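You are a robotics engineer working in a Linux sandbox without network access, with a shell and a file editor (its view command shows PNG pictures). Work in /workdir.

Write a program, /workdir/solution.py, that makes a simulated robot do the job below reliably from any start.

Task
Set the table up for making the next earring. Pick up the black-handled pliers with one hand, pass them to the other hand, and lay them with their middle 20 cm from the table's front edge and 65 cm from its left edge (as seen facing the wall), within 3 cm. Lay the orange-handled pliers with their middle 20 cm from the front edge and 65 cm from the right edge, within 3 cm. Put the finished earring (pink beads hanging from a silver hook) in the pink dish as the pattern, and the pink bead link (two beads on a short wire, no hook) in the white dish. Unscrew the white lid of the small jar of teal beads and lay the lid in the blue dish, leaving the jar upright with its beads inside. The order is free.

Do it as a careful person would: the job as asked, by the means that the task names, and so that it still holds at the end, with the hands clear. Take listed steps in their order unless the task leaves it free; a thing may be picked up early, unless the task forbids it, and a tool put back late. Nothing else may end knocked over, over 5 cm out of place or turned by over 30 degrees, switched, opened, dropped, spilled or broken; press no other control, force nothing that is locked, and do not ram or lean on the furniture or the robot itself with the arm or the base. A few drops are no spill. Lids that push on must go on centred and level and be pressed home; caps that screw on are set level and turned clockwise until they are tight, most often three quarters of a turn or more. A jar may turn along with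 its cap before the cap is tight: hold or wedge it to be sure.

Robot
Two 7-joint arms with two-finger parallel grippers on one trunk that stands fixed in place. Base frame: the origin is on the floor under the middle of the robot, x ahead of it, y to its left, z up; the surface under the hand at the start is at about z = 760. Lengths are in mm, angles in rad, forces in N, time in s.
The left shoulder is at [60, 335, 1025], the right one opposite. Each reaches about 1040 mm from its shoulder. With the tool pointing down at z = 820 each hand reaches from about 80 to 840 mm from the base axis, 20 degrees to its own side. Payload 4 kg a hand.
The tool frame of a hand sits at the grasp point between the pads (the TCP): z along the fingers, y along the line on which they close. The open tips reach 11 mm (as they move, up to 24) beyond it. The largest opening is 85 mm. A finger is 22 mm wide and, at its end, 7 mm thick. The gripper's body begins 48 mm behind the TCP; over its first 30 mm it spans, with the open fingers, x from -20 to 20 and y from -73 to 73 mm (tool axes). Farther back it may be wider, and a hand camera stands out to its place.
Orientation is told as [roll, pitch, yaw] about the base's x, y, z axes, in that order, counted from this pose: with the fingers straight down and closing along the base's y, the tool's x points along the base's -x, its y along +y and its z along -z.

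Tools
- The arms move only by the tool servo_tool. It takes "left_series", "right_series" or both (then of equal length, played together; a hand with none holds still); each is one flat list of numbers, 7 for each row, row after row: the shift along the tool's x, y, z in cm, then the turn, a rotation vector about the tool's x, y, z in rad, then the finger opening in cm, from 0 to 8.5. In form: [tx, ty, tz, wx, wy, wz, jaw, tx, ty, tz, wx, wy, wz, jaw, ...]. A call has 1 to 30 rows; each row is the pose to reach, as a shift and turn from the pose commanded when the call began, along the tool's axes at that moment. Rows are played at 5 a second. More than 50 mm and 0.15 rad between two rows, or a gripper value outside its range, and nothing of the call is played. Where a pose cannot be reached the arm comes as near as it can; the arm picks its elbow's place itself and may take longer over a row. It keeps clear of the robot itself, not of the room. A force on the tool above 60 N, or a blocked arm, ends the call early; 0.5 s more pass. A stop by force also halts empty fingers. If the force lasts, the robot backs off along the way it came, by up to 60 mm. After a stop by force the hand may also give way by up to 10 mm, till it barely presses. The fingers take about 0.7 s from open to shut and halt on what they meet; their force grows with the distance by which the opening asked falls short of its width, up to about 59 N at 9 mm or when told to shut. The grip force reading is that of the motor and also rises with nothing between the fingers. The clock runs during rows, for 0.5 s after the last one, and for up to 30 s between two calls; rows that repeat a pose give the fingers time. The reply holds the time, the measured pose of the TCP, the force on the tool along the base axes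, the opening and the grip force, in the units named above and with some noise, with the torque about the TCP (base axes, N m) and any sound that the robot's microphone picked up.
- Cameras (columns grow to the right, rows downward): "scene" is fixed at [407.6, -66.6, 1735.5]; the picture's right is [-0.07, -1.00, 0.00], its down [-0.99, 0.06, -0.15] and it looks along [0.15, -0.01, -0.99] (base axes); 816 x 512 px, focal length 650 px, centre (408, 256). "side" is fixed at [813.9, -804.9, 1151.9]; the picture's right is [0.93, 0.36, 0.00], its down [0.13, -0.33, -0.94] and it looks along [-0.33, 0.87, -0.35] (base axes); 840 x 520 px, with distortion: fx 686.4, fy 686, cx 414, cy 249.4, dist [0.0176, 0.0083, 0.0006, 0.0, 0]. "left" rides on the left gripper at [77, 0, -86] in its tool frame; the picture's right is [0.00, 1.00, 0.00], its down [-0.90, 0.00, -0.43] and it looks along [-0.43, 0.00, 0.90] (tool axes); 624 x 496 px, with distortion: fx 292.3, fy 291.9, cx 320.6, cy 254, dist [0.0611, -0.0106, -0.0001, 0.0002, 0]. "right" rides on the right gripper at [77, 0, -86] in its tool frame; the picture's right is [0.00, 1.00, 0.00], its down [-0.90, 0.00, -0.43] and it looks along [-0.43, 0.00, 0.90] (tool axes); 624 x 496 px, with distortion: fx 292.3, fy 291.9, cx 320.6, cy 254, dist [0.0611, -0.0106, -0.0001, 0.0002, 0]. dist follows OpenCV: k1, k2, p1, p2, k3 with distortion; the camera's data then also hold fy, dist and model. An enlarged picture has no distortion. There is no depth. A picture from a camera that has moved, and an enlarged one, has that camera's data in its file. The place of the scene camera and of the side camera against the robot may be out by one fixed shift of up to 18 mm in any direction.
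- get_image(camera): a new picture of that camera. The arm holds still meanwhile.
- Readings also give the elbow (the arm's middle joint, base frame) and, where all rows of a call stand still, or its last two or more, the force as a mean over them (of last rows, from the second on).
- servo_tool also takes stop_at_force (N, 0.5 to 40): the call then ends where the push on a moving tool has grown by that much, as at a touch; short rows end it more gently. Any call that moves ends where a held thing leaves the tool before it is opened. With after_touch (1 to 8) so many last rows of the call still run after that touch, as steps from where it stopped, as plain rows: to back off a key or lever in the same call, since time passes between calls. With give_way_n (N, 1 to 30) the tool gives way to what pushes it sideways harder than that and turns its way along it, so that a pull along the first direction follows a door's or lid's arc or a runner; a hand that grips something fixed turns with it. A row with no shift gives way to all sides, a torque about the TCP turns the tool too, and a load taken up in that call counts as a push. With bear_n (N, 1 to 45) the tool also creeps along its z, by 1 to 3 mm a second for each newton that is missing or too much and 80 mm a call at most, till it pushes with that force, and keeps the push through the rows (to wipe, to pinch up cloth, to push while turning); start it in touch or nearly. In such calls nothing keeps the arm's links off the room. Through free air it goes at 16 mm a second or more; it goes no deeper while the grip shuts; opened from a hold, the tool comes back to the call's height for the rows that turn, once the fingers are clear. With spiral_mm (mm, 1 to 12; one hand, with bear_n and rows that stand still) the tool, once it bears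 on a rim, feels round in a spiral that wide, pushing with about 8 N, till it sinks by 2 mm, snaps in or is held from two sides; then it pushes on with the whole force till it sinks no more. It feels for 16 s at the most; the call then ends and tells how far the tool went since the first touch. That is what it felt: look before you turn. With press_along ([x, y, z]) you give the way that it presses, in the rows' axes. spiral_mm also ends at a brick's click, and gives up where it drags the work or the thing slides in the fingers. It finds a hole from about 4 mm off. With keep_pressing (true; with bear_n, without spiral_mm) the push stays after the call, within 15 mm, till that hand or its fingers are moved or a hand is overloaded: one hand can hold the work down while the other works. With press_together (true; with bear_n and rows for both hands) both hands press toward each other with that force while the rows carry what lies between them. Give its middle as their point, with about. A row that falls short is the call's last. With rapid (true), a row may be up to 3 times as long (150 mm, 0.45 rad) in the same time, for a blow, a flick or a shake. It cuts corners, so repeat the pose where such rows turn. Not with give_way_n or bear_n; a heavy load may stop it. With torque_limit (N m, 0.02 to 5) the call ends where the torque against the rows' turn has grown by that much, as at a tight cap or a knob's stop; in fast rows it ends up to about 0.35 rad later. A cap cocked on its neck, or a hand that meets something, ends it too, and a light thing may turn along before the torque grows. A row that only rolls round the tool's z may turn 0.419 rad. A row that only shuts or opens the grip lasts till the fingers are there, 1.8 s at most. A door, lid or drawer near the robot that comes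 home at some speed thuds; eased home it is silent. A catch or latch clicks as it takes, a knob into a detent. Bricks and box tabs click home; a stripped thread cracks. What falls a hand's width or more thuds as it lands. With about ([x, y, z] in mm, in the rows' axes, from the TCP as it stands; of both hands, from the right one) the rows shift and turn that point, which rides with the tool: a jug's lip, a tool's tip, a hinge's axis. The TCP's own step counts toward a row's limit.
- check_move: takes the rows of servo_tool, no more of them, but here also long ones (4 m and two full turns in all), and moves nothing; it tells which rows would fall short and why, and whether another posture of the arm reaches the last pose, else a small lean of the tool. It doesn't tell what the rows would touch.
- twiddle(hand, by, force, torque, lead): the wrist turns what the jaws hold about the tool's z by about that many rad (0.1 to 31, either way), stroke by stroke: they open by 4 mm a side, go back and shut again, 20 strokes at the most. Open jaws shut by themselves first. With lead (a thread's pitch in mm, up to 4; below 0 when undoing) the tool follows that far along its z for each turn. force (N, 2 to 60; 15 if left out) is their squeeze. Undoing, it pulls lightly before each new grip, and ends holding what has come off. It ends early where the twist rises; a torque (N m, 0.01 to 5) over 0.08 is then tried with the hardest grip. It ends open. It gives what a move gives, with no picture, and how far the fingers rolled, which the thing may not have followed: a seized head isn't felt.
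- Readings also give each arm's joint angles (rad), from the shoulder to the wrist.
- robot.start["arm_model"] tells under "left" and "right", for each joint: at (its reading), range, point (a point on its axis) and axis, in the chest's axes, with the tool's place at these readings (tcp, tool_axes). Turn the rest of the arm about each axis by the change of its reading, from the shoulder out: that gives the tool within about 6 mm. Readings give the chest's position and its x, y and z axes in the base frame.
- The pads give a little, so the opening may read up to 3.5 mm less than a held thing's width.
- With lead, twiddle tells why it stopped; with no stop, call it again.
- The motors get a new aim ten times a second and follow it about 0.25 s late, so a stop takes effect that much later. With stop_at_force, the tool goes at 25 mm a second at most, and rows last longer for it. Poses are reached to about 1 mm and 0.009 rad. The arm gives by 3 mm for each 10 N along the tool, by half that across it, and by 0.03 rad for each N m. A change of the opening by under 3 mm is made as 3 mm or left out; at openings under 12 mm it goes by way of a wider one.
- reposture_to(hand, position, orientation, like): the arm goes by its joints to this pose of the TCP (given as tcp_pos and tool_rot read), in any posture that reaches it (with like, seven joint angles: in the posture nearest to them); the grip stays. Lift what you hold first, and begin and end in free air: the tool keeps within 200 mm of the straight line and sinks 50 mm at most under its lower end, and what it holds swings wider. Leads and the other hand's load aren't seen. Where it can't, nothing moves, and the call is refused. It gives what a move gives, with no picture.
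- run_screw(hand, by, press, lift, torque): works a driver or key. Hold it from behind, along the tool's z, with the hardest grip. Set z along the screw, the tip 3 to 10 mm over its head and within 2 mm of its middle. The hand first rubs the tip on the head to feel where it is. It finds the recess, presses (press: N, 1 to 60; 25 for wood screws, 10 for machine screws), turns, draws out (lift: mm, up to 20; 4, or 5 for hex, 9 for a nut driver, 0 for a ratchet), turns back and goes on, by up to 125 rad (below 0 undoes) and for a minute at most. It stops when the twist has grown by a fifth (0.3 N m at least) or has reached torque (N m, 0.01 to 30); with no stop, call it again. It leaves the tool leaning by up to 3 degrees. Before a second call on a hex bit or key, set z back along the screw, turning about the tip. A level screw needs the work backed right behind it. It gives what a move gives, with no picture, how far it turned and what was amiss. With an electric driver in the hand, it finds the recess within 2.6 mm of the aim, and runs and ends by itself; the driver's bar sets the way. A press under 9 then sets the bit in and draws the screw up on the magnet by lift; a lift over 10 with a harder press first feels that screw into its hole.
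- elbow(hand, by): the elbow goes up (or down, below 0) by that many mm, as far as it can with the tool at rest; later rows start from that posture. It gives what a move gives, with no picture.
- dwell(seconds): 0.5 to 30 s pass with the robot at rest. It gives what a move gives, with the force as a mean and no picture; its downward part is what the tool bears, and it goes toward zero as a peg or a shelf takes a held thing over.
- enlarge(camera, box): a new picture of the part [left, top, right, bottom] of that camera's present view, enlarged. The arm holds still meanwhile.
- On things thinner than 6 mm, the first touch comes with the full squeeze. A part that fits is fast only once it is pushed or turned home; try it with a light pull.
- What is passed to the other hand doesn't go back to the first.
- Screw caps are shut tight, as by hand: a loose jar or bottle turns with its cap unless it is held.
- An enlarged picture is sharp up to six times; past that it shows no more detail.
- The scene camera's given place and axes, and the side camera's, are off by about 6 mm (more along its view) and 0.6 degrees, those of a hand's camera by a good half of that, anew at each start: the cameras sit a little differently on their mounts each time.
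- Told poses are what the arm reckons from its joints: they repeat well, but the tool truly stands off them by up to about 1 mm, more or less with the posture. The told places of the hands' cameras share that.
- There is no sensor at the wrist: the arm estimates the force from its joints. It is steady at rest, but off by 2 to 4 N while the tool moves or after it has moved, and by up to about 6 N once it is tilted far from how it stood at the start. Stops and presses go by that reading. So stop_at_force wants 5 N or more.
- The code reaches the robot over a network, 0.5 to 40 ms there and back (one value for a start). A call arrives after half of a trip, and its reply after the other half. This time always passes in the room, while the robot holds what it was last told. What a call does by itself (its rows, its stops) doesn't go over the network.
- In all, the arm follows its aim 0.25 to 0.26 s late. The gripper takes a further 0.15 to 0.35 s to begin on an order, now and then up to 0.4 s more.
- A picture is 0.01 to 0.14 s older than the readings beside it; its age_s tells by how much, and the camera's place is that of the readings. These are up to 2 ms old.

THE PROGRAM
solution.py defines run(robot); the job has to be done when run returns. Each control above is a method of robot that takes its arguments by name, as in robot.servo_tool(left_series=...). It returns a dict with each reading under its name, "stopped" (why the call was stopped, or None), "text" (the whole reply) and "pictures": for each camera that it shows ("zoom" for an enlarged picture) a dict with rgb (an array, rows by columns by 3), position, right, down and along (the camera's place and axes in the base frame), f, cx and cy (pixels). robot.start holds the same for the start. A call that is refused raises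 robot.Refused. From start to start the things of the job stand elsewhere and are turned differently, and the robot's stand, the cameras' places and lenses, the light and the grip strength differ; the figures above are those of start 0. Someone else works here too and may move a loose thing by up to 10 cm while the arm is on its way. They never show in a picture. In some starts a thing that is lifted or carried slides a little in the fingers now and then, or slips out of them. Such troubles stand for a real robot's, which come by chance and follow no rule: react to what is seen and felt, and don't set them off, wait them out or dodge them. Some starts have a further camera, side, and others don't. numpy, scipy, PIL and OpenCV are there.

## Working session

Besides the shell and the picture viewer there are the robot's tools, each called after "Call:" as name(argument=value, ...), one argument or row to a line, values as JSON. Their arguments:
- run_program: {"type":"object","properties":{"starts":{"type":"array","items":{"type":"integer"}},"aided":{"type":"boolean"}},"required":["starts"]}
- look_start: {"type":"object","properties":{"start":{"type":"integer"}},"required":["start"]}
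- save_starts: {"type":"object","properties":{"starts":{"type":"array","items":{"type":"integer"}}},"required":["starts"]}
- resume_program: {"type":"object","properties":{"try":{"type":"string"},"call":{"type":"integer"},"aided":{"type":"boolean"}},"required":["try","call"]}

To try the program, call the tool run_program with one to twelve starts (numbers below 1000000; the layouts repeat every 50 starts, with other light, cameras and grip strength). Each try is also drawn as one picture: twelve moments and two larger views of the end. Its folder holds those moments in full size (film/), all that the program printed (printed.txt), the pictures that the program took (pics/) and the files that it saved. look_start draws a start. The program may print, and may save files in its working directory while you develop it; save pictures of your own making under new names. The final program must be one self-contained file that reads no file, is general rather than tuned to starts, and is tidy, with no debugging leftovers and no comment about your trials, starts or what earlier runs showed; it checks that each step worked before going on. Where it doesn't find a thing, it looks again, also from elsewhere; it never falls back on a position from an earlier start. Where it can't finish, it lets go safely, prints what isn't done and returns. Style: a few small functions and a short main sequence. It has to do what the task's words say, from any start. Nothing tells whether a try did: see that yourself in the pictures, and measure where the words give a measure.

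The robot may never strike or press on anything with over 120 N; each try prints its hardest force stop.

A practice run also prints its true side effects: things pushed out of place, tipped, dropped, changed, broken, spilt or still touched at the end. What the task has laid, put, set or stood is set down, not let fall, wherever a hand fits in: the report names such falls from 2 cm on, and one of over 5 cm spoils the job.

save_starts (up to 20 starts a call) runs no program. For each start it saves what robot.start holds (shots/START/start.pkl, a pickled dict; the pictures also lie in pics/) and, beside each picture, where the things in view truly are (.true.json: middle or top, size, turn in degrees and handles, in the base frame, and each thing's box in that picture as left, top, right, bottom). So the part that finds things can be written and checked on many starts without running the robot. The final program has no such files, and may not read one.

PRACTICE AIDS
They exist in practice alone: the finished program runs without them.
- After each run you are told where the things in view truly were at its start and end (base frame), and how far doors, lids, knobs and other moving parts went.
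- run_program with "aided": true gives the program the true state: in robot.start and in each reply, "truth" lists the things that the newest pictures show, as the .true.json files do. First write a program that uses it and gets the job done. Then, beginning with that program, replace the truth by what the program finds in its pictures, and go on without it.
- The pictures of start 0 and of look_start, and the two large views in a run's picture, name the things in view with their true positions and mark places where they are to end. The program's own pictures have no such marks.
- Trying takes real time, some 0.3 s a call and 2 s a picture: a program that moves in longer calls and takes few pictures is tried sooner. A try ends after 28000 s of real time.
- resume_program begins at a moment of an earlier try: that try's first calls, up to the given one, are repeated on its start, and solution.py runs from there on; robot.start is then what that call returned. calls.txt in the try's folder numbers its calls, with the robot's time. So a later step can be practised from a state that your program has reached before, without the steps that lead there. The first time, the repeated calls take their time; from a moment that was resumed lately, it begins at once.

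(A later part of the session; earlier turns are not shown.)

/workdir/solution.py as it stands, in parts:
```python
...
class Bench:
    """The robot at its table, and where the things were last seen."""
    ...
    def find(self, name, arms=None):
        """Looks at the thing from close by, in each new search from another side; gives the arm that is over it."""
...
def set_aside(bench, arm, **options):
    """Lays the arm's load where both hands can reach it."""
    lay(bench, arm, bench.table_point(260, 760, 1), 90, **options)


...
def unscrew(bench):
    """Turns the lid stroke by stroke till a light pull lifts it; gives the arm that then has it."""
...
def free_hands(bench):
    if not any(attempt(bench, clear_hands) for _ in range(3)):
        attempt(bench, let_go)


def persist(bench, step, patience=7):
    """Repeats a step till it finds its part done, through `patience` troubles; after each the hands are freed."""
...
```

Call:
run_program(
  starts=[4325,5028,5029,5030,5032,5034,5035,5036,5037,5038,5039,5040],
)

```text
start 4325: the program ran to its end; ended at 395 s after 290 calls; force stops 0; side effects: none; picture: runs/051_start4325/film.png
truly, at the start (base frame, mm): flat-nose pliers middle [789.0, -14.0, 765.0], turned -90.0 degrees; work table top [700.0, 50.0, 760.0], turned -90.0 degrees; round-nose pliers middle [630.0, -25.0, 766.0], turned -90.0 degrees; sorting dish middle [760.0, -210.0, 772.0], turned -90.0 degrees; bead link middle [744.0, 146.0, 763.0], turned 114.0 degrees; sorting dish middle [650.0, -200.0, 772.0], turned -90.0 degrees; teal bead jar middle [530.0, -190.0, 789.0], turned -90.0 degrees; sorting dish middle [390.0, 132.0, 772.0], turned 25.0 degrees; jar lid middle [530.0, -190.0, 815.0], turned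 -90.0 degrees; brass bangle middle [670.0, -370.0, 762.0], turned -90.0 degrees; steel bangle middle [700.0, -285.0, 762.0], turned -90.0 degrees; sponge middle [630.0, -480.0, 776.0]; round-nose pliers handle middle [604.0, -29.0, 766.0], turned to -0.0 degrees (shut 0.0, open 15.0); ear hook middle [670.0, 95.0, 761.0], turned -92.0 degrees; ear hook middle [670.0, 69.0, 761.0], turned -166.0 degrees; bead drop middle [713.0, -119.0, 763.0], turned to -101.7 degrees (shut -125.0, open 125.0)
truly, at the end (base frame, mm): flat-nose pliers middle [506.0, 163.0, 765.0], turned 80.0 degrees; work table top [700.0, 50.0, 760.0], turned -90.0 degrees; round-nose pliers middle [503.0, -55.0, 766.0], turned -114.0 degrees; sorting dish middle [759.0, -211.0, 772.0], turned -89.0 degrees; bead link middle [647.0, -201.0, 767.0], turned 27.0 degrees; sorting dish middle [650.0, -200.0, 772.0], turned -90.0 degrees; teal bead jar middle [529.0, -189.0, 789.0], turned -89.0 degrees; sorting dish middle [390.0, 133.0, 772.0], turned 25.0 degrees; kitchen scale tare button middle [574.0, 615.0, 779.0], slid to -0.0 (shut 0.0, open 2.0); sponge middle [630.0, -480.0, 776.0]; water jug middle [680.0, -625.0, 832.0], turned -70.0 degrees; kitchen scale middle [660.0, 670.0, 769.0], turned -90.0 degrees; brass bangle middle [670.0, -370.0, 762.0], turned -90.0 degrees; steel bangle middle [700.0, -285.0, 762.0], turned -90.0 degrees
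truly, parts that move: round-nose pliers handle turns from 0 (shut) to 15 (open) degrees: -0 at the start, -0 to -0 on the way, -0 at the end; bead drop turns from -125 (shut) to 125 (open) degrees: -101.7 at the start, -125 to -101.7 on the way, -124.5 at the end; kitchen scale tare button slides from 0 (shut) to 2 (open) mm: -0 at the start, -0 to -0 on the way, -0 at the end; cleaner start key slides from 0 (shut) to 2 (open) mm: -0 at the start, -0 to -0 on the way, -0 at the end; cleaner time key slides from 0 (shut) to 2 (open) mm: -0 at the start, -0 to -0 on the way, -0 at the end; flat-nose pliers handle turns from 0 (shut) to 24 (open) degrees: -0 at the start, -0 to -0 on the way, -0 at the end; pin end turns from 0 (shut) to 85 (open) degrees: -0 at the start, -0 to -0 on the way, -0 at the end

start 5028: the program ran to its end; ended at 407 s after 309 calls; force stops 0; side effects: none; picture: runs/051_start5028/film.png
truly, at the start (base frame, mm): flat-nose pliers middle [739.0, 36.0, 765.0], turned -90.0 degrees; work table top [650.0, 100.0, 760.0], turned -90.0 degrees; round-nose pliers middle [551.0, 30.0, 766.0], turned -90.0 degrees; bead earring middle [520.0, 287.0, 761.0], turned 109.0 degrees; sorting dish middle [698.0, -376.0, 772.0], turned -94.0 degrees; bead link middle [694.0, 196.0, 763.0], turned 114.0 degrees; sorting dish middle [638.0, -25.0, 772.0], turned -1.0 degrees; teal bead jar middle [480.0, -140.0, 789.0], turned -90.0 degrees; sorting dish middle [291.0, 140.0, 772.0], turned 157.0 degrees; jar lid middle [480.0, -140.0, 815.0], turned -90.0 degrees; steel bangle middle [650.0, -235.0, 762.0], turned -90.0 degrees; brass bangle middle [620.0, -320.0, 762.0], turned -90.0 degrees; bead drop middle [531.0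, 278.0, 763.0], turned to -101.7 degrees (shut -125.0, open 125.0); round-nose pliers handle middle [525.0, 26.0, 766.0], turned to -0.0 degrees (shut 0.0, open 15.0); ear hook middle [605.0, 176.0, 761.0], turned -29.0 degrees; sponge middle [580.0, -430.0, 776.0]
truly, at the end (base frame, mm): flat-nose pliers middle [450.0, 212.0, 765.0], turned 81.0 degrees; work table top [650.0, 100.0, 760.0], turned -90.0 degrees; round-nose pliers middle [456.0, -2.0, 766.0], turned -115.0 degrees; bead earring middle [699.0, -382.0, 766.0], turned -88.0 degrees; sorting dish middle [698.0, -376.0, 772.0], turned -94.0 degrees; bead link middle [637.0, -28.0, 767.0], turned 60.0 degrees; sorting dish middle [638.0, -25.0, 772.0], turned -1.0 degrees; teal bead jar middle [479.0, -137.0, 789.0], turned -89.0 degrees; sorting dish middle [291.0, 141.0, 772.0], turned 157.0 degrees; kitchen scale tare button middle [524.0, 665.0, 779.0], slid to -0.0 (shut 0.0, open 2.0); water jug middle [630.0, -575.0, 832.0], turned -70.0 degrees; sponge middle [580.0, -430.0, 776.0]; kitchen scale middle [610.0, 720.0, 769.0], turned -90.0 degrees; brass bangle middle [620.0, -320.0, 762.0], turned -90.0 degrees; bead drop middle [682.0, -377.0, 767.0], turned to -13.4 degrees (shut -125.0, open 125.0); steel bangle middle [650.0, -235.0, 762.0], turned -90.0 degrees
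truly, parts that move: bead drop turns from -125 (shut) to 125 (open) degrees: -101.7 at the start, -101.7 to -8 on the way, -13.4 at the end; round-nose pliers handle turns from 0 (shut) to 15 (open) degrees: -0 at the start, -0 to -0 on the way, -0 at the end; kitchen scale tare button slides from 0 (shut) to 2 (open) mm: -0 at the start, -0 to -0 on the way, -0 at the end; cleaner start key slides from 0 (shut) to 2 (open) mm: -0 at the start, -0 to -0 on the way, -0 at the end; flat-nose pliers handle turns from 0 (shut) to 24 (open) degrees: -0 at the start, -0 to -0 on the way, -0 at the end; pin end turns from 0 (shut) to 85 (open) degrees: -0 at the start, -0 to -0 on the way, -0 at the end; pin end turns from 0 (shut) to 85 (open) degrees: -0 at the start, -0 to -0 on the way, -0 at the end; pin end turns from 0 (shut) to 85 (open) degrees: -0 at the start, -0 to -0 on the way, -0 at the end

start 5029: the program ran to its end; ended at 552 s after 413 calls; force stops 0; side effects: none; picture: runs/051_start5029/film.png
truly, at the start (base frame, mm): flat-nose pliers middle [739.0, -14.0, 765.0], turned -90.0 degrees; work table top [650.0, 50.0, 760.0], turned -90.0 degrees; round-nose pliers middle [556.0, -68.0, 766.0], turned -90.0 degrees; sorting dish middle [710.0, -210.0, 772.0], turned -90.0 degrees; bead link middle [694.0, 146.0, 763.0], turned 114.0 degrees; sorting dish middle [629.0, -110.0, 772.0], turned -177.0 degrees; teal bead jar middle [480.0, -190.0, 789.0], turned -90.0 degrees; sorting dish middle [443.0, 86.0, 772.0], turned -136.0 degrees; jar lid middle [480.0, -190.0, 815.0], turned -90.0 degrees; ear hook middle [620.0, 69.0, 761.0], turned -166.0 degrees; steel bangle middle [650.0, -285.0, 762.0], turned -90.0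 degrees; brass bangle middle [620.0, -370.0, 762.0], turned -90.0 degrees; round-nose pliers handle middle [530.0, -72.0, 766.0], turned to -0.0 degrees (shut 0.0, open 15.0); sponge middle [580.0, -480.0, 776.0]; gift box lid middle [770.0, -310.0, 781.0], turned -90.0 degrees; gift box middle [770.0, -310.0, 773.0], turned -90.0 degrees
truly, at the end (base frame, mm): flat-nose pliers middle [448.0, 170.0, 765.0], turned 97.0 degrees; work table top [650.0, 50.0, 760.0], turned -90.0 degrees; round-nose pliers middle [446.0, -46.0, 766.0], turned 63.0 degrees; bead earring middle [720.0, -208.0, 765.0], turned -32.0 degrees; sorting dish middle [710.0, -210.0, 772.0], turned -90.0 degrees; bead link middle [627.0, -111.0, 767.0], turned 30.0 degrees; sorting dish middle [629.0, -110.0, 772.0], turned -177.0 degrees; teal bead jar middle [480.0, -189.0, 789.0], turned -90.0 degrees; sorting dish middle [440.0, 75.0, 772.0], turned -137.0 degrees; kitchen scale tare button middle [524.0, 615.0, 779.0], slid to -0.0 (shut 0.0, open 2.0); sponge middle [580.0, -480.0, 776.0]; water jug middle [630.0, -625.0, 832.0], turned -70.0 degrees; kitchen scale middle [610.0, 670.0, 769.0], turned -90.0 degrees; brass bangle middle [620.0, -370.0, 762.0], turned -90.0 degrees; steel bangle middle [650.0, -285.0, 762.0], turned -90.0 degrees; teardrop pendant mould middle [750.0, 580.0, 764.0], turned -90.0 degrees
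truly, parts that move: round-nose pliers handle turns from 0 (shut) to 15 (open) degrees: -0 at the start, -0 to -0 on the way, -0 at the end; cleaner time key slides from 0 (shut) to 2 (open) mm: -0 at the start, -0 to -0 on the way, -0 at the end; kitchen scale tare button slides from 0 (shut) to 2 (open) mm: -0 at the start, -0 to -0 on the way, -0 at the end; cleaner start key slides from 0 (shut) to 2 (open) mm: -0 at the start, -0 to -0 on the way, -0 at the end; bead drop turns from -125 (shut) to 125 (open) degrees: -101.7 at the start, -125 to -101.7 on the way, -124.3 at the end; flat-nose pliers handle turns from 0 (shut) to 24 (open) degrees: -0 at the start, -0 to -0 on the way, -0 at the end; pin end turns from 0 (shut) to 85 (open) degrees: 0 at the start, 0 to 0 on the way, 0 at the end; resin lamp key slides from 0 (shut) to 2 (open) mm: -0 at the start, -0 to -0 on the way, -0 at the end
Interrupted: stopped in row 4 (right hand): the held thing left the tool; the commanded pose is now the measured one
Interrupted: the fingers closed on nothing
Interrupted: stopped in row 4 (right hand): the held thing left the tool; the commanded pose is now the measured one

start 5030: the program ran to its end; ended at 376 s after 291 calls; force stops 0; side effects: none; picture: runs/051_start5030/film.png
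truly, at the start (base frame, mm): flat-nose pliers middle [739.0, 36.0, 765.0], turned -90.0 degrees; work table top [650.0, 100.0, 760.0], turned -90.0 degrees; round-nose pliers middle [608.0, -20.0, 766.0], turned -90.0 degrees; bead earring middle [779.0, 147.0, 761.0], turned 142.0 degrees; sorting dish middle [710.0, -160.0, 772.0], turned -90.0 degrees; bead link middle [694.0, 196.0, 763.0], turned 114.0 degrees; sorting dish middle [424.0, -232.0, 772.0], turned -116.0 degrees; teal bead jar middle [480.0, -140.0, 789.0], turned -90.0 degrees; sorting dish middle [356.0, 75.0, 772.0], turned 176.0 degrees; ear hook middle [593.0, 255.0, 761.0], turned -35.0 degrees; head pin middle [568.0, 314.0, 761.0], turned 160.0 degrees; head pin middle [572.0, 314.0, 761.0], turned 164.0 degrees; head pin middle [576.0, 313.0, 761.0], turned 169.0 degrees; head pin middle [581.0, 313.0, 761.0], turned 174.0 degrees; head pin middle [585.0, 316.0, 761.0], turned 178.0 degrees; head pin middle [589.0, 313.0, 761.0], turned -178.0 degrees
truly, at the end (base frame, mm): flat-nose pliers middle [451.0, 213.0, 765.0], turned 81.0 degrees; work table top [650.0, 100.0, 760.0], turned -90.0 degrees; round-nose pliers middle [455.0, 1.0, 766.0], turned -73.0 degrees; bead earring middle [702.0, -161.0, 765.0], turned 147.0 degrees; sorting dish middle [710.0, -160.0, 772.0], turned -90.0 degrees; bead link middle [422.0, -234.0, 767.0], turned 44.0 degrees; sorting dish middle [424.0, -232.0, 772.0], turned -116.0 degrees; teal bead jar middle [479.0, -138.0, 789.0], turned -89.0 degrees; sorting dish middle [356.0, 76.0, 772.0], turned 176.0 degrees; kitchen scale tare button middle [524.0, 665.0, 779.0], slid to -0.0 (shut 0.0, open 2.0); water jug middle [630.0, -575.0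, 832.0], turned -70.0 degrees; sponge middle [580.0, -430.0, 776.0]; kitchen scale middle [610.0, 720.0, 769.0], turned -90.0 degrees; brass bangle middle [620.0, -320.0, 762.0], turned -90.0 degrees; teardrop pendant mould middle [750.0, 630.0, 764.0], turned -90.0 degrees; steel bangle middle [650.0, -235.0, 762.0], turned -90.0 degrees
truly, parts that move: kitchen scale tare button slides from 0 (shut) to 2 (open) mm: -0 at the start, -0 to -0 on the way, -0 at the end; round-nose pliers handle turns from 0 (shut) to 15 (open) degrees: -0 at the start, -0 to -0 on the way, -0 at the end; cleaner start key slides from 0 (shut) to 2 (open) mm: -0 at the start, -0 to -0 on the way, -0 at the end; pin end turns from 0 (shut) to 85 (open) degrees: -0 at the start, -0 to -0 on the way, -0 at the end; bead drop turns from -125 (shut) to 125 (open) degrees: -101.7 at the start, -125 to -101.7 on the way, -124.8 at the end; flat-nose pliers handle turns from 0 (shut) to 24 (open) degrees: -0 at the start, -0 to -0 on the way, -0 at the end

start 5032: the program ran to its end; ended at 418 s after 321 calls; force stops 0; side effects: none; picture: runs/051_start5032/film.png
truly, at the start (base frame, mm): flat-nose pliers middle [789.0, -14.0, 765.0], turned -90.0 degrees; work table top [700.0, 50.0, 760.0], turned -90.0 degrees; round-nose pliers middle [607.0, -52.0, 766.0], turned -90.0 degrees; bead earring middle [722.0, 89.0, 761.0], turned 121.0 degrees; sorting dish middle [749.0, -445.0, 772.0], turned 175.0 degrees; bead link middle [744.0, 146.0, 763.0], turned 114.0 degrees; sorting dish middle [422.0, -224.0, 772.0], turned 22.0 degrees; teal bead jar middle [530.0, -190.0, 789.0], turned -90.0 degrees; sorting dish middle [546.0, 263.0, 772.0],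 turned -133.0 degrees; jar lid middle [530.0, -190.0, 815.0], turned -90.0 degrees; ear hook middle [643.0, 205.0, 761.0], turned -35.0 degrees; head pin middle [618.0, 264.0, 761.0], turned 160.0 degrees; ear hook middle [655.0, 126.0, 761.0], turned -29.0 degrees; head pin middle [622.0, 264.0, 761.0], turned 164.0 degrees; head pin middle [626.0, 263.0, 761.0], turned 169.0 degrees; head pin middle [631.0, 263.0, 761.0], turned 174.0 degrees
truly, at the end (base frame, mm): flat-nose pliers middle [503.0, 159.0, 765.0], turned 67.0 degrees; work table top [700.0, 50.0, 760.0], turned -90.0 degrees; round-nose pliers middle [508.0, -48.0, 766.0], turned -116.0 degrees; bead earring middle [754.0, -438.0, 765.0], turned 9.0 degrees; sorting dish middle [749.0, -445.0, 772.0], turned 175.0 degrees; bead link middle [423.0, -223.0, 767.0], turned 41.0 degrees; sorting dish middle [422.0, -224.0, 772.0], turned 22.0 degrees; teal bead jar middle [529.0, -188.0, 789.0], turned -89.0 degrees; sorting dish middle [546.0, 262.0, 772.0], turned -133.0 degrees; sponge middle [630.0, -480.0, 776.0]; water jug middle [680.0, -625.0, 832.0], turned -70.0 degrees; brass bangle middle [670.0, -370.0, 762.0], turned -90.0 degrees; bead drop middle [744.0, -444.0, 767.0], turned to -122.4 degrees (shut -125.0, open 125.0); jar lid middle [543.0, 260.0, 770.0], turned -70.0 degrees; steel bangle middle [700.0, -285.0, 762.0], turned -90.0 degrees
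truly, parts that move: round-nose pliers handle turns from 0 (shut) to 15 (open) degrees: -0 at the start, -0 to -0 on the way, -0 at the end; kitchen scale tare button slides from 0 (shut) to 2 (open) mm: -0 at the start, -0 to -0 on the way, -0 at the end; cleaner start key slides from 0 (shut) to 2 (open) mm: -0 at the start, -0 to -0 on the way, -0 at the end; cleaner time key slides from 0 (shut) to 2 (open) mm: -0 at the start, -0 to -0 on the way, -0 at the end; bead drop turns from -125 (shut) to 125 (open) degrees: -101.7 at the start, -125.1 to -101.6 on the way, -122.4 at the end; pin end turns from 0 (shut) to 85 (open) degrees: -0 at the start, -0 to -0 on the way, -0 at the end; pin end turns from 0 (shut) to 85 (open) degrees: 0 at the start, 0 to 0 on the way, 0 at the end; flat-nose pliers handle turns from 0 (shut) to 24 (open) degrees: -0 at the start, -0 to -0 on the way, -0 at the end

start 5034: the program ran to its end; ended at 424 s after 318 calls; force stops 0; side effects: none; picture: runs/051_start5034/film.png
truly, at the start (base frame, mm): flat-nose pliers middle [739.0, -14.0, 765.0], turned -90.0 degrees; work table top [650.0, 50.0, 760.0], turned -90.0 degrees; round-nose pliers middle [576.0, -45.0, 766.0], turned -90.0 degrees; bead earring middle [636.0, -124.0, 761.0], turned 80.0 degrees; sorting dish middle [525.0, -315.0, 772.0], turned -105.0 degrees; bead link middle [694.0, 146.0, 763.0], turned 114.0 degrees; sorting dish middle [399.0, -313.0, 772.0], turned 125.0 degrees; teal bead jar middle [480.0, -190.0, 789.0], turned -90.0 degrees; sorting dish middle [566.0, -174.0, 772.0], turned -174.0 degrees; ear hook middle [605.0, 126.0, 761.0], turned -29.0 degrees; ear hook middle [621.0, 100.0, 761.0], turned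 -5.0 degrees; ear hook middle [620.0, 95.0, 761.0], turned -92.0 degrees; ear hook middle [621.0, 69.0, 761.0], turned 9.0 degrees; jar lid middle [480.0, -190.0, 815.0], turned -90.0 degrees; ear hook middle [620.0, 69.0, 761.0], turned -166.0 degrees; ear hook middle [593.0, 205.0, 761.0], turned -35.0 degrees
truly, at the end (base frame, mm): flat-nose pliers middle [455.0, 161.0, 765.0], turned 65.0 degrees; work table top [650.0, 50.0, 760.0], turned -90.0 degrees; round-nose pliers middle [457.0, -51.0, 766.0], turned -88.0 degrees; bead earring middle [530.0, -313.0, 766.0], turned 40.0 degrees; sorting dish middle [525.0, -315.0, 772.0], turned -105.0 degrees; bead link middle [398.0, -315.0, 767.0], turned 17.0 degrees; sorting dish middle [399.0, -313.0, 772.0], turned 125.0 degrees; teal bead jar middle [479.0, -190.0, 789.0], turned -89.0 degrees; sorting dish middle [638.0, -217.0, 772.0], turned -177.0 degrees; kitchen scale tare button middle [524.0, 615.0, 779.0], slid to -0.0 (shut 0.0, open 2.0); sponge middle [580.0, -480.0, 776.0]; water jug middle [630.0, -625.0, 832.0], turned -70.0 degrees; bead drop middle [537.0, -329.0, 767.0], turned to -7.3 degrees (shut -125.0, open 125.0); kitchen scale middle [610.0, 670.0, 769.0], turned -90.0 degrees; brass bangle middle [620.0, -370.0, 762.0], turned -90.0 degrees; steel bangle middle [650.0, -285.0, 762.0], turned -90.0 degrees
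truly, parts that move: kitchen scale tare button slides from 0 (shut) to 2 (open) mm: -0 at the start, -0 to -0 on the way, -0 at the end; bead drop turns from -125 (shut) to 125 (open) degrees: -101.7 at the start, -101.7 to -6.6 on the way, -7.3 at the end; cleaner start key slides from 0 (shut) to 2 (open) mm: -0 at the start, -0 to -0 on the way, -0 at the end; flat-nose pliers handle turns from 0 (shut) to 24 (open) degrees: -0 at the start, -0 to -0 on the way, -0 at the end; round-nose pliers handle turns from 0 (shut) to 15 (open) degrees: -0 at the start, -0 to -0 on the way, -0 at the end; pin end turns from 0 (shut) to 85 (open) degrees: -0 at the start, -0 to -0 on the way, -0 at the end; resin lamp key slides from 0 (shut) to 2 (open) mm: -0 at the start, -0 to -0 on the way, -0 at the end
Interrupted: stopped in row 3 (right hand): the held thing left the tool; the commanded pose is now the measured one

start 5035: the program ran to its end; ended at 404 s after 310 calls; force stops 0; side effects: none; picture: runs/051_start5035/film.png
truly, at the start (base frame, mm): flat-nose pliers middle [839.0, 36.0, 765.0], turned -90.0 degrees; work table top [750.0, 100.0, 760.0], turned -90.0 degrees; round-nose pliers middle [750.0, 4.0, 766.0], turned -90.0 degrees; bead earring middle [638.0, -8.0, 761.0], turned 177.0 degrees; sorting dish middle [810.0, -160.0, 772.0], turned -90.0 degrees; bead link middle [794.0, 196.0, 763.0], turned 114.0 degrees; sorting dish middle [679.0, -134.0, 772.0], turned -63.0 degrees; teal bead jar middle [580.0, -140.0, 789.0], turned -90.0 degrees; sorting dish middle [570.0, -17.0, 772.0], turned -86.0 degrees; jar lid middle [580.0, -140.0, 815.0], turned -90.0 degrees; ear hook middle [693.0, 255.0, 761.0],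 turned -35.0 degrees; ear hook middle [705.0, 176.0, 761.0], turned -29.0 degrees; ear hook middle [721.0, 150.0, 761.0], turned -5.0 degrees; ear hook middle [733.0, 237.0, 761.0], turned -151.0 degrees; ear hook middle [720.0, 145.0, 761.0], turned -92.0 degrees; ear hook middle [737.0, 241.0, 761.0], turned -1.0 degrees
truly, at the end (base frame, mm): flat-nose pliers middle [555.0, 211.0, 765.0], turned 65.0 degrees; work table top [750.0, 100.0, 760.0], turned -90.0 degrees; round-nose pliers middle [548.0, -8.0, 766.0], turned -145.0 degrees; sorting dish middle [810.0, -160.0, 772.0], turned -90.0 degrees; bead link middle [679.0, -135.0, 767.0], turned 52.0 degrees; sorting dish middle [679.0, -134.0, 772.0], turned -63.0 degrees; teal bead jar middle [580.0, -142.0, 789.0], turned -91.0 degrees; sorting dish middle [595.0, -45.0, 772.0], turned -89.0 degrees; sponge middle [680.0, -430.0, 776.0]; water jug middle [730.0, -575.0, 832.0], turned -70.0 degrees; kitchen scale middle [710.0, 720.0, 769.0], turned -90.0 degrees; brass bangle middle [720.0, -320.0, 762.0], turned -90.0 degrees
truly, parts that move: bead drop turns from -125 (shut) to 125 (open) degrees: -101.7 at the start, -125 to -100.5 on the way, -124.6 at the end; round-nose pliers handle turns from 0 (shut) to 15 (open) degrees: -0 at the start, -0 to -0 on the way, -0 at the end; kitchen scale tare button slides from 0 (shut) to 2 (open) mm: -0 at the start, -0 to -0 on the way, -0 at the end; cleaner start key slides from 0 (shut) to 2 (open) mm: -0 at the start, -0 to -0 on the way, -0 at the end; cleaner time key slides from 0 (shut) to 2 (open) mm: -0 at the start, -0 to -0 on the way, -0 at the end; pin end turns from 0 (shut) to 85 (open) degrees: 0 at the start, 0 to 0 on the way,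 0 at the end; pin end turns from 0 (shut) to 85 (open) degrees: 0 at the start, 0 to 0 on the way, 0 at the end; pin end turns from 0 (shut) to 85 (open) degrees: 0 at the start, 0 to 0 on the way, 0 at the end

start 5036: the program ran to its end; ended at 412 s after 320 calls; force stops 0; side effects: none; picture: runs/051_start5036/film.png
truly, at the start (base frame, mm): flat-nose pliers middle [739.0, 36.0, 765.0], turned -90.0 degrees; work table top [650.0, 100.0, 760.0], turned -90.0 degrees; round-nose pliers middle [663.0, 7.0, 766.0], turned -90.0 degrees; sorting dish middle [574.0, -45.0, 772.0], turned 99.0 degrees; bead link middle [694.0, 196.0, 763.0], turned 114.0 degrees; sorting dish middle [492.0, -238.0, 772.0], turned -101.0 degrees; teal bead jar middle [480.0, -140.0, 789.0], turned -90.0 degrees; sorting dish middle [301.0, 73.0, 772.0], turned 32.0 degrees; jar lid middle [480.0, -140.0, 815.0], turned -90.0 degrees; ear hook middle [593.0, 255.0, 761.0], turned -35.0 degrees; ear hook middle [605.0, 176.0, 761.0], turned -29.0 degrees; ear hook middle [637.0, 241.0, 761.0], turned -1.0 degrees; ear hook middle [621.0, 150.0, 761.0], turned -5.0 degrees; ear hook middle [620.0, 145.0, 761.0], turned -92.0 degrees; ear hook middle [621.0, 119.0, 761.0], turned 9.0 degrees; ear hook middle [620.0, 119.0, 761.0], turned -166.0 degrees
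truly, at the end (base frame, mm): flat-nose pliers middle [449.0, 210.0, 765.0], turned 77.0 degrees; work table top [650.0, 100.0, 760.0], turned -90.0 degrees; round-nose pliers middle [460.0, 3.0, 766.0], turned -71.0 degrees; sorting dish middle [574.0, -45.0, 772.0], turned 99.0 degrees; bead link middle [501.0, -233.0, 767.0], turned -158.0 degrees; sorting dish middle [492.0, -238.0, 772.0], turned -101.0 degrees; teal bead jar middle [481.0, -143.0, 789.0], turned -94.0 degrees; sorting dish middle [301.0, 72.0, 772.0], turned 33.0 degrees; kitchen scale tare button middle [524.0, 665.0, 779.0], slid to -0.0 (shut 0.0, open 2.0); water jug middle [630.0, -575.0, 832.0], turned -70.0 degrees; sponge middle [580.0, -430.0, 776.0]; kitchen scale middle [610.0, 720.0, 769.0], turned -90.0 degrees; brass bangle middle [620.0, -320.0, 762.0], turned -90.0 degrees; steel bangle middle [650.0, -235.0, 762.0], turned -90.0 degrees; teardrop pendant mould middle [750.0, 630.0, 764.0], turned -90.0 degrees; cleaner start key middle [786.0, -466.0, 802.0], slid to -0.0 (shut 0.0, open 2.0)
truly, parts that move: kitchen scale tare button slides from 0 (shut) to 2 (open) mm: -0 at the start, -0 to -0 on the way, -0 at the end; round-nose pliers handle turns from 0 (shut) to 15 (open) degrees: -0 at the start, -0 to -0 on the way, -0 at the end; cleaner time key slides from 0 (shut) to 2 (open) mm: -0 at the start, -0 to -0 on the way, -0 at the end; cleaner start key slides from 0 (shut) to 2 (open) mm: -0 at the start, -0 to -0 on the way, -0 at the end; flat-nose pliers handle turns from 0 (shut) to 24 (open) degrees: -0 at the start, -0 to -0 on the way, -0 at the end; bead drop turns from -125 (shut) to 125 (open) degrees: -101.7 at the start, -101.7 to -5.3 on the way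, -5.3 at the end; pin end turns from 0 (shut) to 85 (open) degrees: -0 at the start, -0 to -0 on the way, -0 at the end
Interrupted: stopped in row 4 (right hand): the held thing left the tool; the commanded pose is now the measured one

start 5037: the program ran to its end; ended at 370 s after 283 calls; force stops 0; side effects: none; picture: runs/051_start5037/film.png
truly, at the start (base frame, mm): flat-nose pliers middle [839.0, 86.0, 765.0], turned -90.0 degrees; work table top [750.0, 150.0, 760.0], turned -90.0 degrees; round-nose pliers middle [750.0, 33.0, 766.0], turned -90.0 degrees; bead earring middle [851.0, 191.0, 761.0], turned -10.0 degrees; sorting dish middle [810.0, -110.0, 772.0], turned -90.0 degrees; bead link middle [794.0, 246.0, 763.0], turned 114.0 degrees; sorting dish middle [487.0, -111.0, 772.0], turned 114.0 degrees; teal bead jar middle [580.0, -90.0, 789.0], turned -90.0 degrees; sorting dish middle [513.0, 185.0, 772.0], turned -36.0 degrees; jar lid middle [580.0, -90.0, 815.0], turned -90.0 degrees; brass bangle middle [720.0, -270.0, 762.0], turned -90.0 degrees; sponge middle [680.0, -380.0, 776.0]; steel bangle middle [750.0, -185.0, 762.0], turned -90.0 degrees; ear hook middle [693.0, 305.0, 761.0], turned -35.0 degrees; ear hook middle [705.0, 226.0, 761.0], turned -29.0 degrees; ear hook middle [721.0, 200.0, 761.0], turned -5.0 degrees
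truly, at the end (base frame, mm): flat-nose pliers middle [564.0, 261.0, 765.0], turned 66.0 degrees; work table top [750.0, 150.0, 760.0], turned -90.0 degrees; round-nose pliers middle [558.0, 48.0, 766.0], turned -104.0 degrees; bead earring middle [816.0, -102.0, 765.0], turned -2.0 degrees; sorting dish middle [810.0, -110.0, 772.0], turned -90.0 degrees; bead link middle [487.0, -110.0, 767.0], turned 19.0 degrees; sorting dish middle [487.0, -111.0, 772.0], turned 114.0 degrees; teal bead jar middle [580.0, -92.0, 789.0], turned -90.0 degrees; sorting dish middle [513.0, 184.0, 772.0], turned -36.0 degrees; water jug middle [730.0, -525.0, 832.0], turned -70.0 degrees; sponge middle [680.0, -380.0, 776.0]; brass bangle middle [720.0, -270.0, 762.0], turned -90.0 degrees
truly, parts that move: kitchen scale tare button slides from 0 (shut) to 2 (open) mm: -0 at the start, -0 to -0 on the way, -0 at the end; round-nose pliers handle turns from 0 (shut) to 15 (open) degrees: -0 at the start, -0 to -0 on the way, -0 at the end; cleaner start key slides from 0 (shut) to 2 (open) mm: -0 at the start, -0 to -0 on the way, -0 at the end; cleaner time key slides from 0 (shut) to 2 (open) mm: -0 at the start, -0 to -0 on the way, -0 at the end; bead drop turns from -125 (shut) to 125 (open) degrees: -101.7 at the start, -125 to -98.8 on the way, -123.3 at the end; flat-nose pliers handle turns from 0 (shut) to 24 (open) degrees: -0 at the start, -0 to -0 on the way, -0 at the end

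start 5038: the program ran to its end; ended at 390 s after 297 calls; force stops 0; side effects: none; picture: runs/051_start5038/film.png
truly, at the start (base frame, mm): flat-nose pliers middle [739.0, 36.0, 765.0], turned -90.0 degrees; work table top [650.0, 100.0, 760.0], turned -90.0 degrees; round-nose pliers middle [563.0, 29.0, 766.0], turned -90.0 degrees; bead earring middle [614.0, 45.0, 761.0], turned -135.0 degrees; sorting dish middle [710.0, -160.0, 772.0], turned -90.0 degrees; bead link middle [694.0, 196.0, 763.0], turned 114.0 degrees; sorting dish middle [458.0, -284.0, 772.0], turned -93.0 degrees; teal bead jar middle [480.0, -140.0, 789.0], turned -90.0 degrees; sorting dish middle [391.0, -35.0, 772.0], turned 49.0 degrees; jar lid middle [480.0, -140.0, 815.0], turned -90.0 degrees; round-nose pliers handle middle [537.0, 25.0, 766.0], turned to -0.0 degrees (shut 0.0, open 15.0); bead drop middle [618.0, 59.0, 763.0], turned to -101.7 degrees (shut -125.0, open 125.0); steel bangle middle [650.0, -235.0, 762.0], turned -90.0 degrees; brass bangle middle [620.0, -320.0, 762.0], turned -90.0 degrees; flat-nose pliers handle middle [734.0, 75.0, 764.0], turned to -0.0 degrees (shut 0.0, open 24.0); bead tub lid middle [801.0, 242.0, 764.0], turned -90.0 degrees
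truly, at the end (base frame, mm): flat-nose pliers middle [452.0, 211.0, 765.0], turned 81.0 degrees; work table top [650.0, 100.0, 760.0], turned -90.0 degrees; round-nose pliers middle [465.0, 11.0, 766.0], turned -29.0 degrees; bead earring middle [703.0, -165.0, 765.0], turned 168.0 degrees; sorting dish middle [710.0, -160.0, 772.0], turned -90.0 degrees; bead link middle [460.0, -284.0, 767.0], turned 26.0 degrees; sorting dish middle [458.0, -284.0, 772.0], turned -93.0 degrees; teal bead jar middle [479.0, -136.0, 789.0], turned -75.0 degrees; sorting dish middle [391.0, -34.0, 772.0], turned 50.0 degrees; kitchen scale tare button middle [524.0, 665.0, 779.0], slid to -0.0 (shut 0.0, open 2.0); water jug middle [630.0, -575.0, 832.0], turned -70.0 degrees; sponge middle [580.0, -430.0, 776.0]; kitchen scale middle [610.0, 720.0, 769.0], turned -90.0 degrees; brass bangle middle [620.0, -320.0, 762.0], turned -90.0 degrees; steel bangle middle [650.0, -235.0, 762.0], turned -90.0 degrees; teardrop pendant mould middle [750.0, 630.0, 764.0], turned -90.0 degrees
truly, parts that move: round-nose pliers handle turns from 0 (shut) to 15 (open) degrees: -0 at the start, -0 to -0 on the way, -0 at the end; bead drop turns from -125 (shut) to 125 (open) degrees: -101.7 at the start, -125 to -100.7 on the way, -124.7 at the end; flat-nose pliers handle turns from 0 (shut) to 24 (open) degrees: -0 at the start, -0 to -0 on the way, -0 at the end; kitchen scale tare button slides from 0 (shut) to 2 (open) mm: -0 at the start, -0 to -0 on the way, -0 at the end; cleaner start key slides from 0 (shut) to 2 (open) mm: -0 at the start, -0 to -0 on the way, -0 at the end; pin end turns from 0 (shut) to 85 (open) degrees: -0 at the start, -0 to -0 on the way, -0 at the end;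 hook eye turns from 0 (shut) to 70 (open) degrees: -0 at the start, -0 to -0 on the way, -0 at the end; phone side button slides from 0 (shut) to 1 (open) mm: -0 at the start, -0 to -0 on the way, -0 at the end

start 5039: the program ran to its end; ended at 370 s after 287 calls; force stops 0; side effects: none; picture: runs/051_start5039/film.png
truly, at the start (base frame, mm): flat-nose pliers middle [789.0, 36.0, 765.0], turned -90.0 degrees; work table top [700.0, 100.0, 760.0], turned -90.0 degrees; round-nose pliers middle [712.0, -9.0, 766.0], turned -90.0 degrees; bead earring middle [575.0, 206.0, 761.0], turned -131.0 degrees; sorting dish middle [579.0, -273.0, 772.0], turned -78.0 degrees; bead link middle [744.0, 196.0, 763.0], turned 114.0 degrees; sorting dish middle [650.0, -150.0, 772.0], turned -90.0 degrees; teal bead jar middle [530.0, -140.0, 789.0], turned -90.0 degrees; sorting dish middle [411.0, 56.0, 772.0], turned -159.0 degrees; jar lid middle [530.0, -140.0, 815.0], turned -90.0 degrees; bead drop middle [577.0, 220.0, 763.0], turned to -101.7 degrees (shut -125.0, open 125.0); brass bangle middle [670.0, -320.0, 762.0], turned -90.0 degrees; steel bangle middle [700.0, -235.0, 762.0], turned -90.0 degrees; ear hook middle [655.0, 176.0, 761.0], turned -29.0 degrees; sponge middle [630.0, -430.0, 776.0]; ear hook middle [671.0, 150.0, 761.0], turned -5.0 degrees
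truly, at the end (base frame, mm): flat-nose pliers middle [504.0, 211.0, 765.0], turned 65.0 degrees; work table top [700.0, 100.0, 760.0], turned -90.0 degrees; round-nose pliers middle [505.0, 0.0, 766.0], turned -68.0 degrees; sorting dish middle [579.0, -273.0, 772.0], turned -78.0 degrees; bead link middle [648.0, -151.0, 767.0], turned 33.0 degrees; sorting dish middle [650.0, -150.0, 772.0], turned -90.0 degrees; teal bead jar middle [531.0, -137.0, 789.0], turned -85.0 degrees; sorting dish middle [410.0, 57.0, 772.0], turned -159.0 degrees; kitchen scale tare button middle [574.0, 665.0, 779.0], slid to -0.0 (shut 0.0, open 2.0); sponge middle [630.0, -430.0, 776.0]; water jug middle [680.0, -575.0, 832.0], turned -70.0 degrees; bead drop middle [581.0, -278.0, 767.0], turned to -124.5 degrees (shut -125.0, open 125.0); kitchen scale middle [660.0, 720.0, 769.0], turned -90.0 degrees; brass bangle middle [670.0, -320.0, 762.0], turned -90.0 degrees
truly, parts that move: bead drop turns from -125 (shut) to 125 (open) degrees: -101.7 at the start, -125 to -100.6 on the way, -124.5 at the end; kitchen scale tare button slides from 0 (shut) to 2 (open) mm: -0 at the start, -0 to -0 on the way, -0 at the end; round-nose pliers handle turns from 0 (shut) to 15 (open) degrees: -0 at the start, -0 to -0 on the way, -0 at the end; cleaner start key slides from 0 (shut) to 2 (open) mm: -0 at the start, -0 to -0 on the way, -0 at the end; flat-nose pliers handle turns from 0 (shut) to 24 (open) degrees: -0 at the start, -0 to -0 on the way, -0 at the end

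start 5040: the program ran to its end; ended at 371 s after 284 calls; force stops 0; side effects: none; picture: runs/051_start5040/film.png
truly, at the start (base frame, mm): flat-nose pliers middle [789.0, 86.0, 765.0], turned -90.0 degrees; work table top [700.0, 150.0, 760.0], turned -90.0 degrees; round-nose pliers middle [659.0, 56.0, 766.0], turned -90.0 degrees; bead earring middle [688.0, -84.0, 761.0], turned 153.0 degrees; sorting dish middle [760.0, -110.0, 772.0], turned -90.0 degrees; bead link middle [744.0, 246.0, 763.0], turned 114.0 degrees; sorting dish middle [566.0, -265.0, 772.0], turned -161.0 degrees; teal bead jar middle [530.0, -90.0, 789.0], turned -90.0 degrees; sorting dish middle [416.0, 281.0, 772.0], turned 118.0 degrees; jar lid middle [530.0, -90.0, 815.0], turned -90.0 degrees; brass bangle middle [670.0, -270.0, 762.0], turned -90.0 degrees; sponge middle [630.0, -380.0, 776.0]; steel bangle middle [700.0, -185.0, 762.0], turned -90.0 degrees; bead drop middle [703.0, -83.0, 763.0], turned to -101.7 degrees (shut -125.0, open 125.0); round-nose pliers handle middle [633.0, 52.0, 766.0], turned to -0.0 degrees (shut 0.0, open 15.0); ear hook middle [671.0, 169.0, 761.0], turned 9.0 degrees
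truly, at the end (base frame, mm): flat-nose pliers middle [501.0, 261.0, 765.0], turned 81.0 degrees; work table top [700.0, 150.0, 760.0], turned -90.0 degrees; round-nose pliers middle [506.0, 45.0, 766.0], turned -88.0 degrees; bead earring middle [757.0, -120.0, 765.0], turned -151.0 degrees; sorting dish middle [760.0, -110.0, 772.0], turned -90.0 degrees; bead link middle [565.0, -266.0, 767.0], turned 33.0 degrees; sorting dish middle [566.0, -265.0, 772.0], turned -161.0 degrees; teal bead jar middle [530.0, -92.0, 789.0], turned -89.0 degrees; sorting dish middle [416.0, 280.0, 772.0], turned 118.0 degrees; water jug middle [680.0, -525.0, 832.0], turned -70.0 degrees; kitchen scale tare button middle [574.0, 715.0, 779.0], slid to -0.0 (shut 0.0, open 2.0); sponge middle [630.0, -380.0, 776.0]; jar lid middle [415.0, 280.0, 770.0], turned 125.0 degrees; kitchen scale middle [660.0, 770.0, 769.0], turned -90.0 degrees; brass bangle middle [670.0, -270.0, 762.0], turned -90.0 degrees; spacer bead middle [603.0, 272.0, 762.0], turned -4.0 degrees
truly, parts that move: bead drop turns from -125 (shut) to 125 (open) degrees: -101.7 at the start, -125 to -101.7 on the way, -124.9 at the end; round-nose pliers handle turns from 0 (shut) to 15 (open) degrees: -0 at the start, -0 to -0 on the way, -0 at the end; kitchen scale tare button slides from 0 (shut) to 2 (open) mm: -0 at the start, -0 to -0 on the way, -0 at the end; flat-nose pliers handle turns from 0 (shut) to 24 (open) degrees: -0 at the start, -0 to -0 on the way, -0 at the end
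```

```bash
cd /workdir/dev; cp ../solution.py ../solution_051.py.bak; cat t37.py; ls ../runs/051_start5029/pics | tail -24; ls ../runs/051_start5029/film; python - <<'EOF'
import numpy as np
R={4325:((700,50),(506,163),(503,-55)),5028:((650,100),(450,212),(456,-2)),5029:((650,50),(448,170),(446,-46)),5030:((650,100),(451,213),(455,1)),5032:((700,50),(503,159),(508,-48)),5034:((650,50),(455,161),(457,-51)),5035:((750,100),(555,211),(548,-8)),5036:((650,100),(449,210),(460,3)),5037:((750,150),(564,261),(558,48)),5038:((650,100),(452,211),(465,11)),5039:((700,100),(504,211),(505,0)),5040:((700,150),(501,261),(506,45))}
for k,(T,b,o) in R.items():
    T=np.array(T); print(k, round(np.linalg.norm(b-(T+[-200,100])),1), round(np.linalg.norm(o-(T+[-200,-100])),1))
EOF
```

```text
import sys,glob,re,pickle,cv2,numpy as np
rows=[]
for d in sorted(glob.glob('/workdir/runs/'+sys.argv[1])):
    last=None;got={}
    sec=''
    for l in open(d+'/log.txt'):
        if l.startswith('====='): sec=l
        m=re.match(r'pic (\d+)',l)
        if m: last=int(m.group(1))
        if l.startswith('in dish'): got['e' if 'earring in' in sec else 'l']=last
        if l.startswith('lid in dish'): got['b']=last
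    ims=[]
    for k in 'elb':
        if k in got:
            p=pickle.load(open(d+'/p%03d.pkl'%got[k],'rb'))
            im=cv2.imdecode(p['rgb'],1)[...,::-1]
            if k=='b': im=im[60:340,145:497]
            im=cv2.resize(im,(200,160))
        else: im=np.zeros((160,200,3),np.uint8)
        ims.append(im)
    r=np.ascontiguousarray(np.hstack(ims)); cv2.putText(r,d.split('start')[1],(2,14),0,0.5,(0,0,255),2)
    rows.append(r)
if len(rows)%2: rows.append(rows[0]*0)
cv2.imwrite('/workdir/view/a.png',np.vstack([np.hstack(rows[i:i+2]) for i in range(0,len(rows),2)]))
426_scene.json
426_scene.png
429_right.json
429_right.png
430_right.json
430_right.png
431_zoom.json
431_zoom.png
434_right.json
434_right.png
435_right.json
435_right.png
436_zoom.json
436_zoom.png
439_right.json
439_right.png
448_left.json
448_left.png
451_left.json
451_left.png
452_left.json
452_left.png
456_scene.json
456_scene.png
00_0s.png
01_25s.png
02_52s.png
03_75s.png
04_100s.png
05_143s.png
06_183s.png
07_261s.png
08_335s.png
09_419s.png
10_552s.png
11_552s.png
4325 14.3 5.8
5028 12.0 6.3
5029 20.1 5.7
5030 13.0 5.1
5032 9.5 8.2
5034 12.1 7.1
5035 12.1 8.2
5036 10.0 10.4
5037 17.8 8.2
5038 11.2 18.6
5039 11.7 5.0
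5040 11.0 7.8
```

```bash
cd /workdir/dev; cat > t41.py <<'EOF'
import sys,glob,cv2,numpy as np
rows=[]
for d in sorted(glob.glob('/workdir/runs/'+sys.argv[1])):
    P=sorted(glob.glob(d+'/pics/*.png'),key=lambda f:int(f.split('/')[-1].split('_')[0]))
    z=[f for f in P if 'zoom' in f][-2:]
    h=[f for f in P if 'left' in f or 'right' in f][-1]
    s=[f for f in P if 'scene' in f][-1]
    ims=[cv2.resize(cv2.imread(f),(180,150)) for f in z]
    ims.append(cv2.resize(cv2.imread(h)[40:330,140:490],(180,150)))
    ims.append(cv2.resize(cv2.imread(s)[110:440,150:640],(222,150),interpolation=cv2.INTER_AREA))
    r=np.ascontiguousarray(np.hstack(ims)); cv2.putText(r,d.split('start')[1],(2,14),0,0.5,(0,0,255),2)
    rows.append(r)
if len(rows)%2: rows.append(rows[0]*0)
cv2.imwrite('/workdir/view/a.png',np.vstack([np.hstack(rows[i:i+2]) for i in range(0,len(rows),2)]))
EOF
python t41.py "051*"
```

```text
(no output)
```

View /workdir/view/a.png

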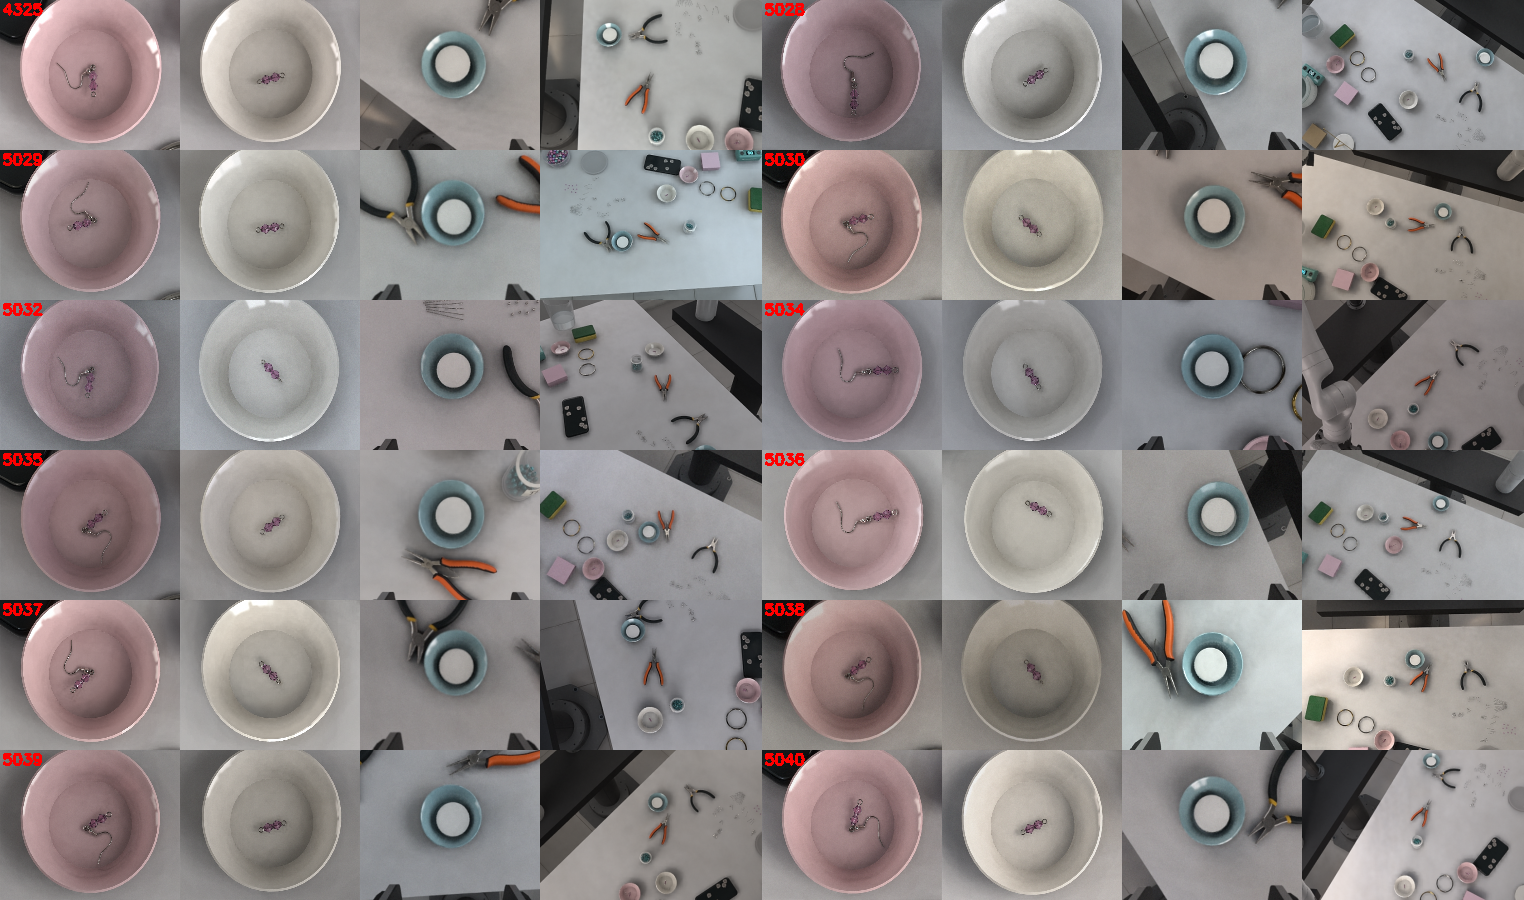

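```bash
cd /workdir; for s in 5029 5034 5036; do echo == $s; head -2 runs/051_start$s/calls.txt | cut -c1-200; grep -n -i "left the tool\|stopped in row [34] " runs/051_start$s/calls.txt | cut -c1-260; done; sed -n 1,8p runs/051_start5029/calls.txt | cut -c1-200
cat > /tmp/tail.py <<'EOF'


def run(robot):
    bench = Bench(robot)
    persist(bench, survey)
    bench.find("blue dish")
    bench.find("jar")
    arm = unscrew(bench)
    set_aside(bench, arm)
    free_hands(bench)
    print("aside", bench.places["lid"], bench.history)
    print("done", persist(bench, move_lid), bench.places["blue dish"])
    free_hands(bench)
EOF
cat solution_051.py.bak /tmp/tail.py > solution.py
```

```text
== 5029
1 0.1 s check_move
2 0.1 s check_move
== 5034
1 0.1 s check_move
2 0.1 s check_move
== 5036
1 0.1 s check_move
2 0.1 s check_move
1 0.1 s check_move
2 0.1 s check_move
3 5.0 s servo_tool
4 8.1 s servo_tool
5 8.2 s check_move
6 8.2 s check_move
7 13.1 s servo_tool
8 16.3 s servo_tool
```

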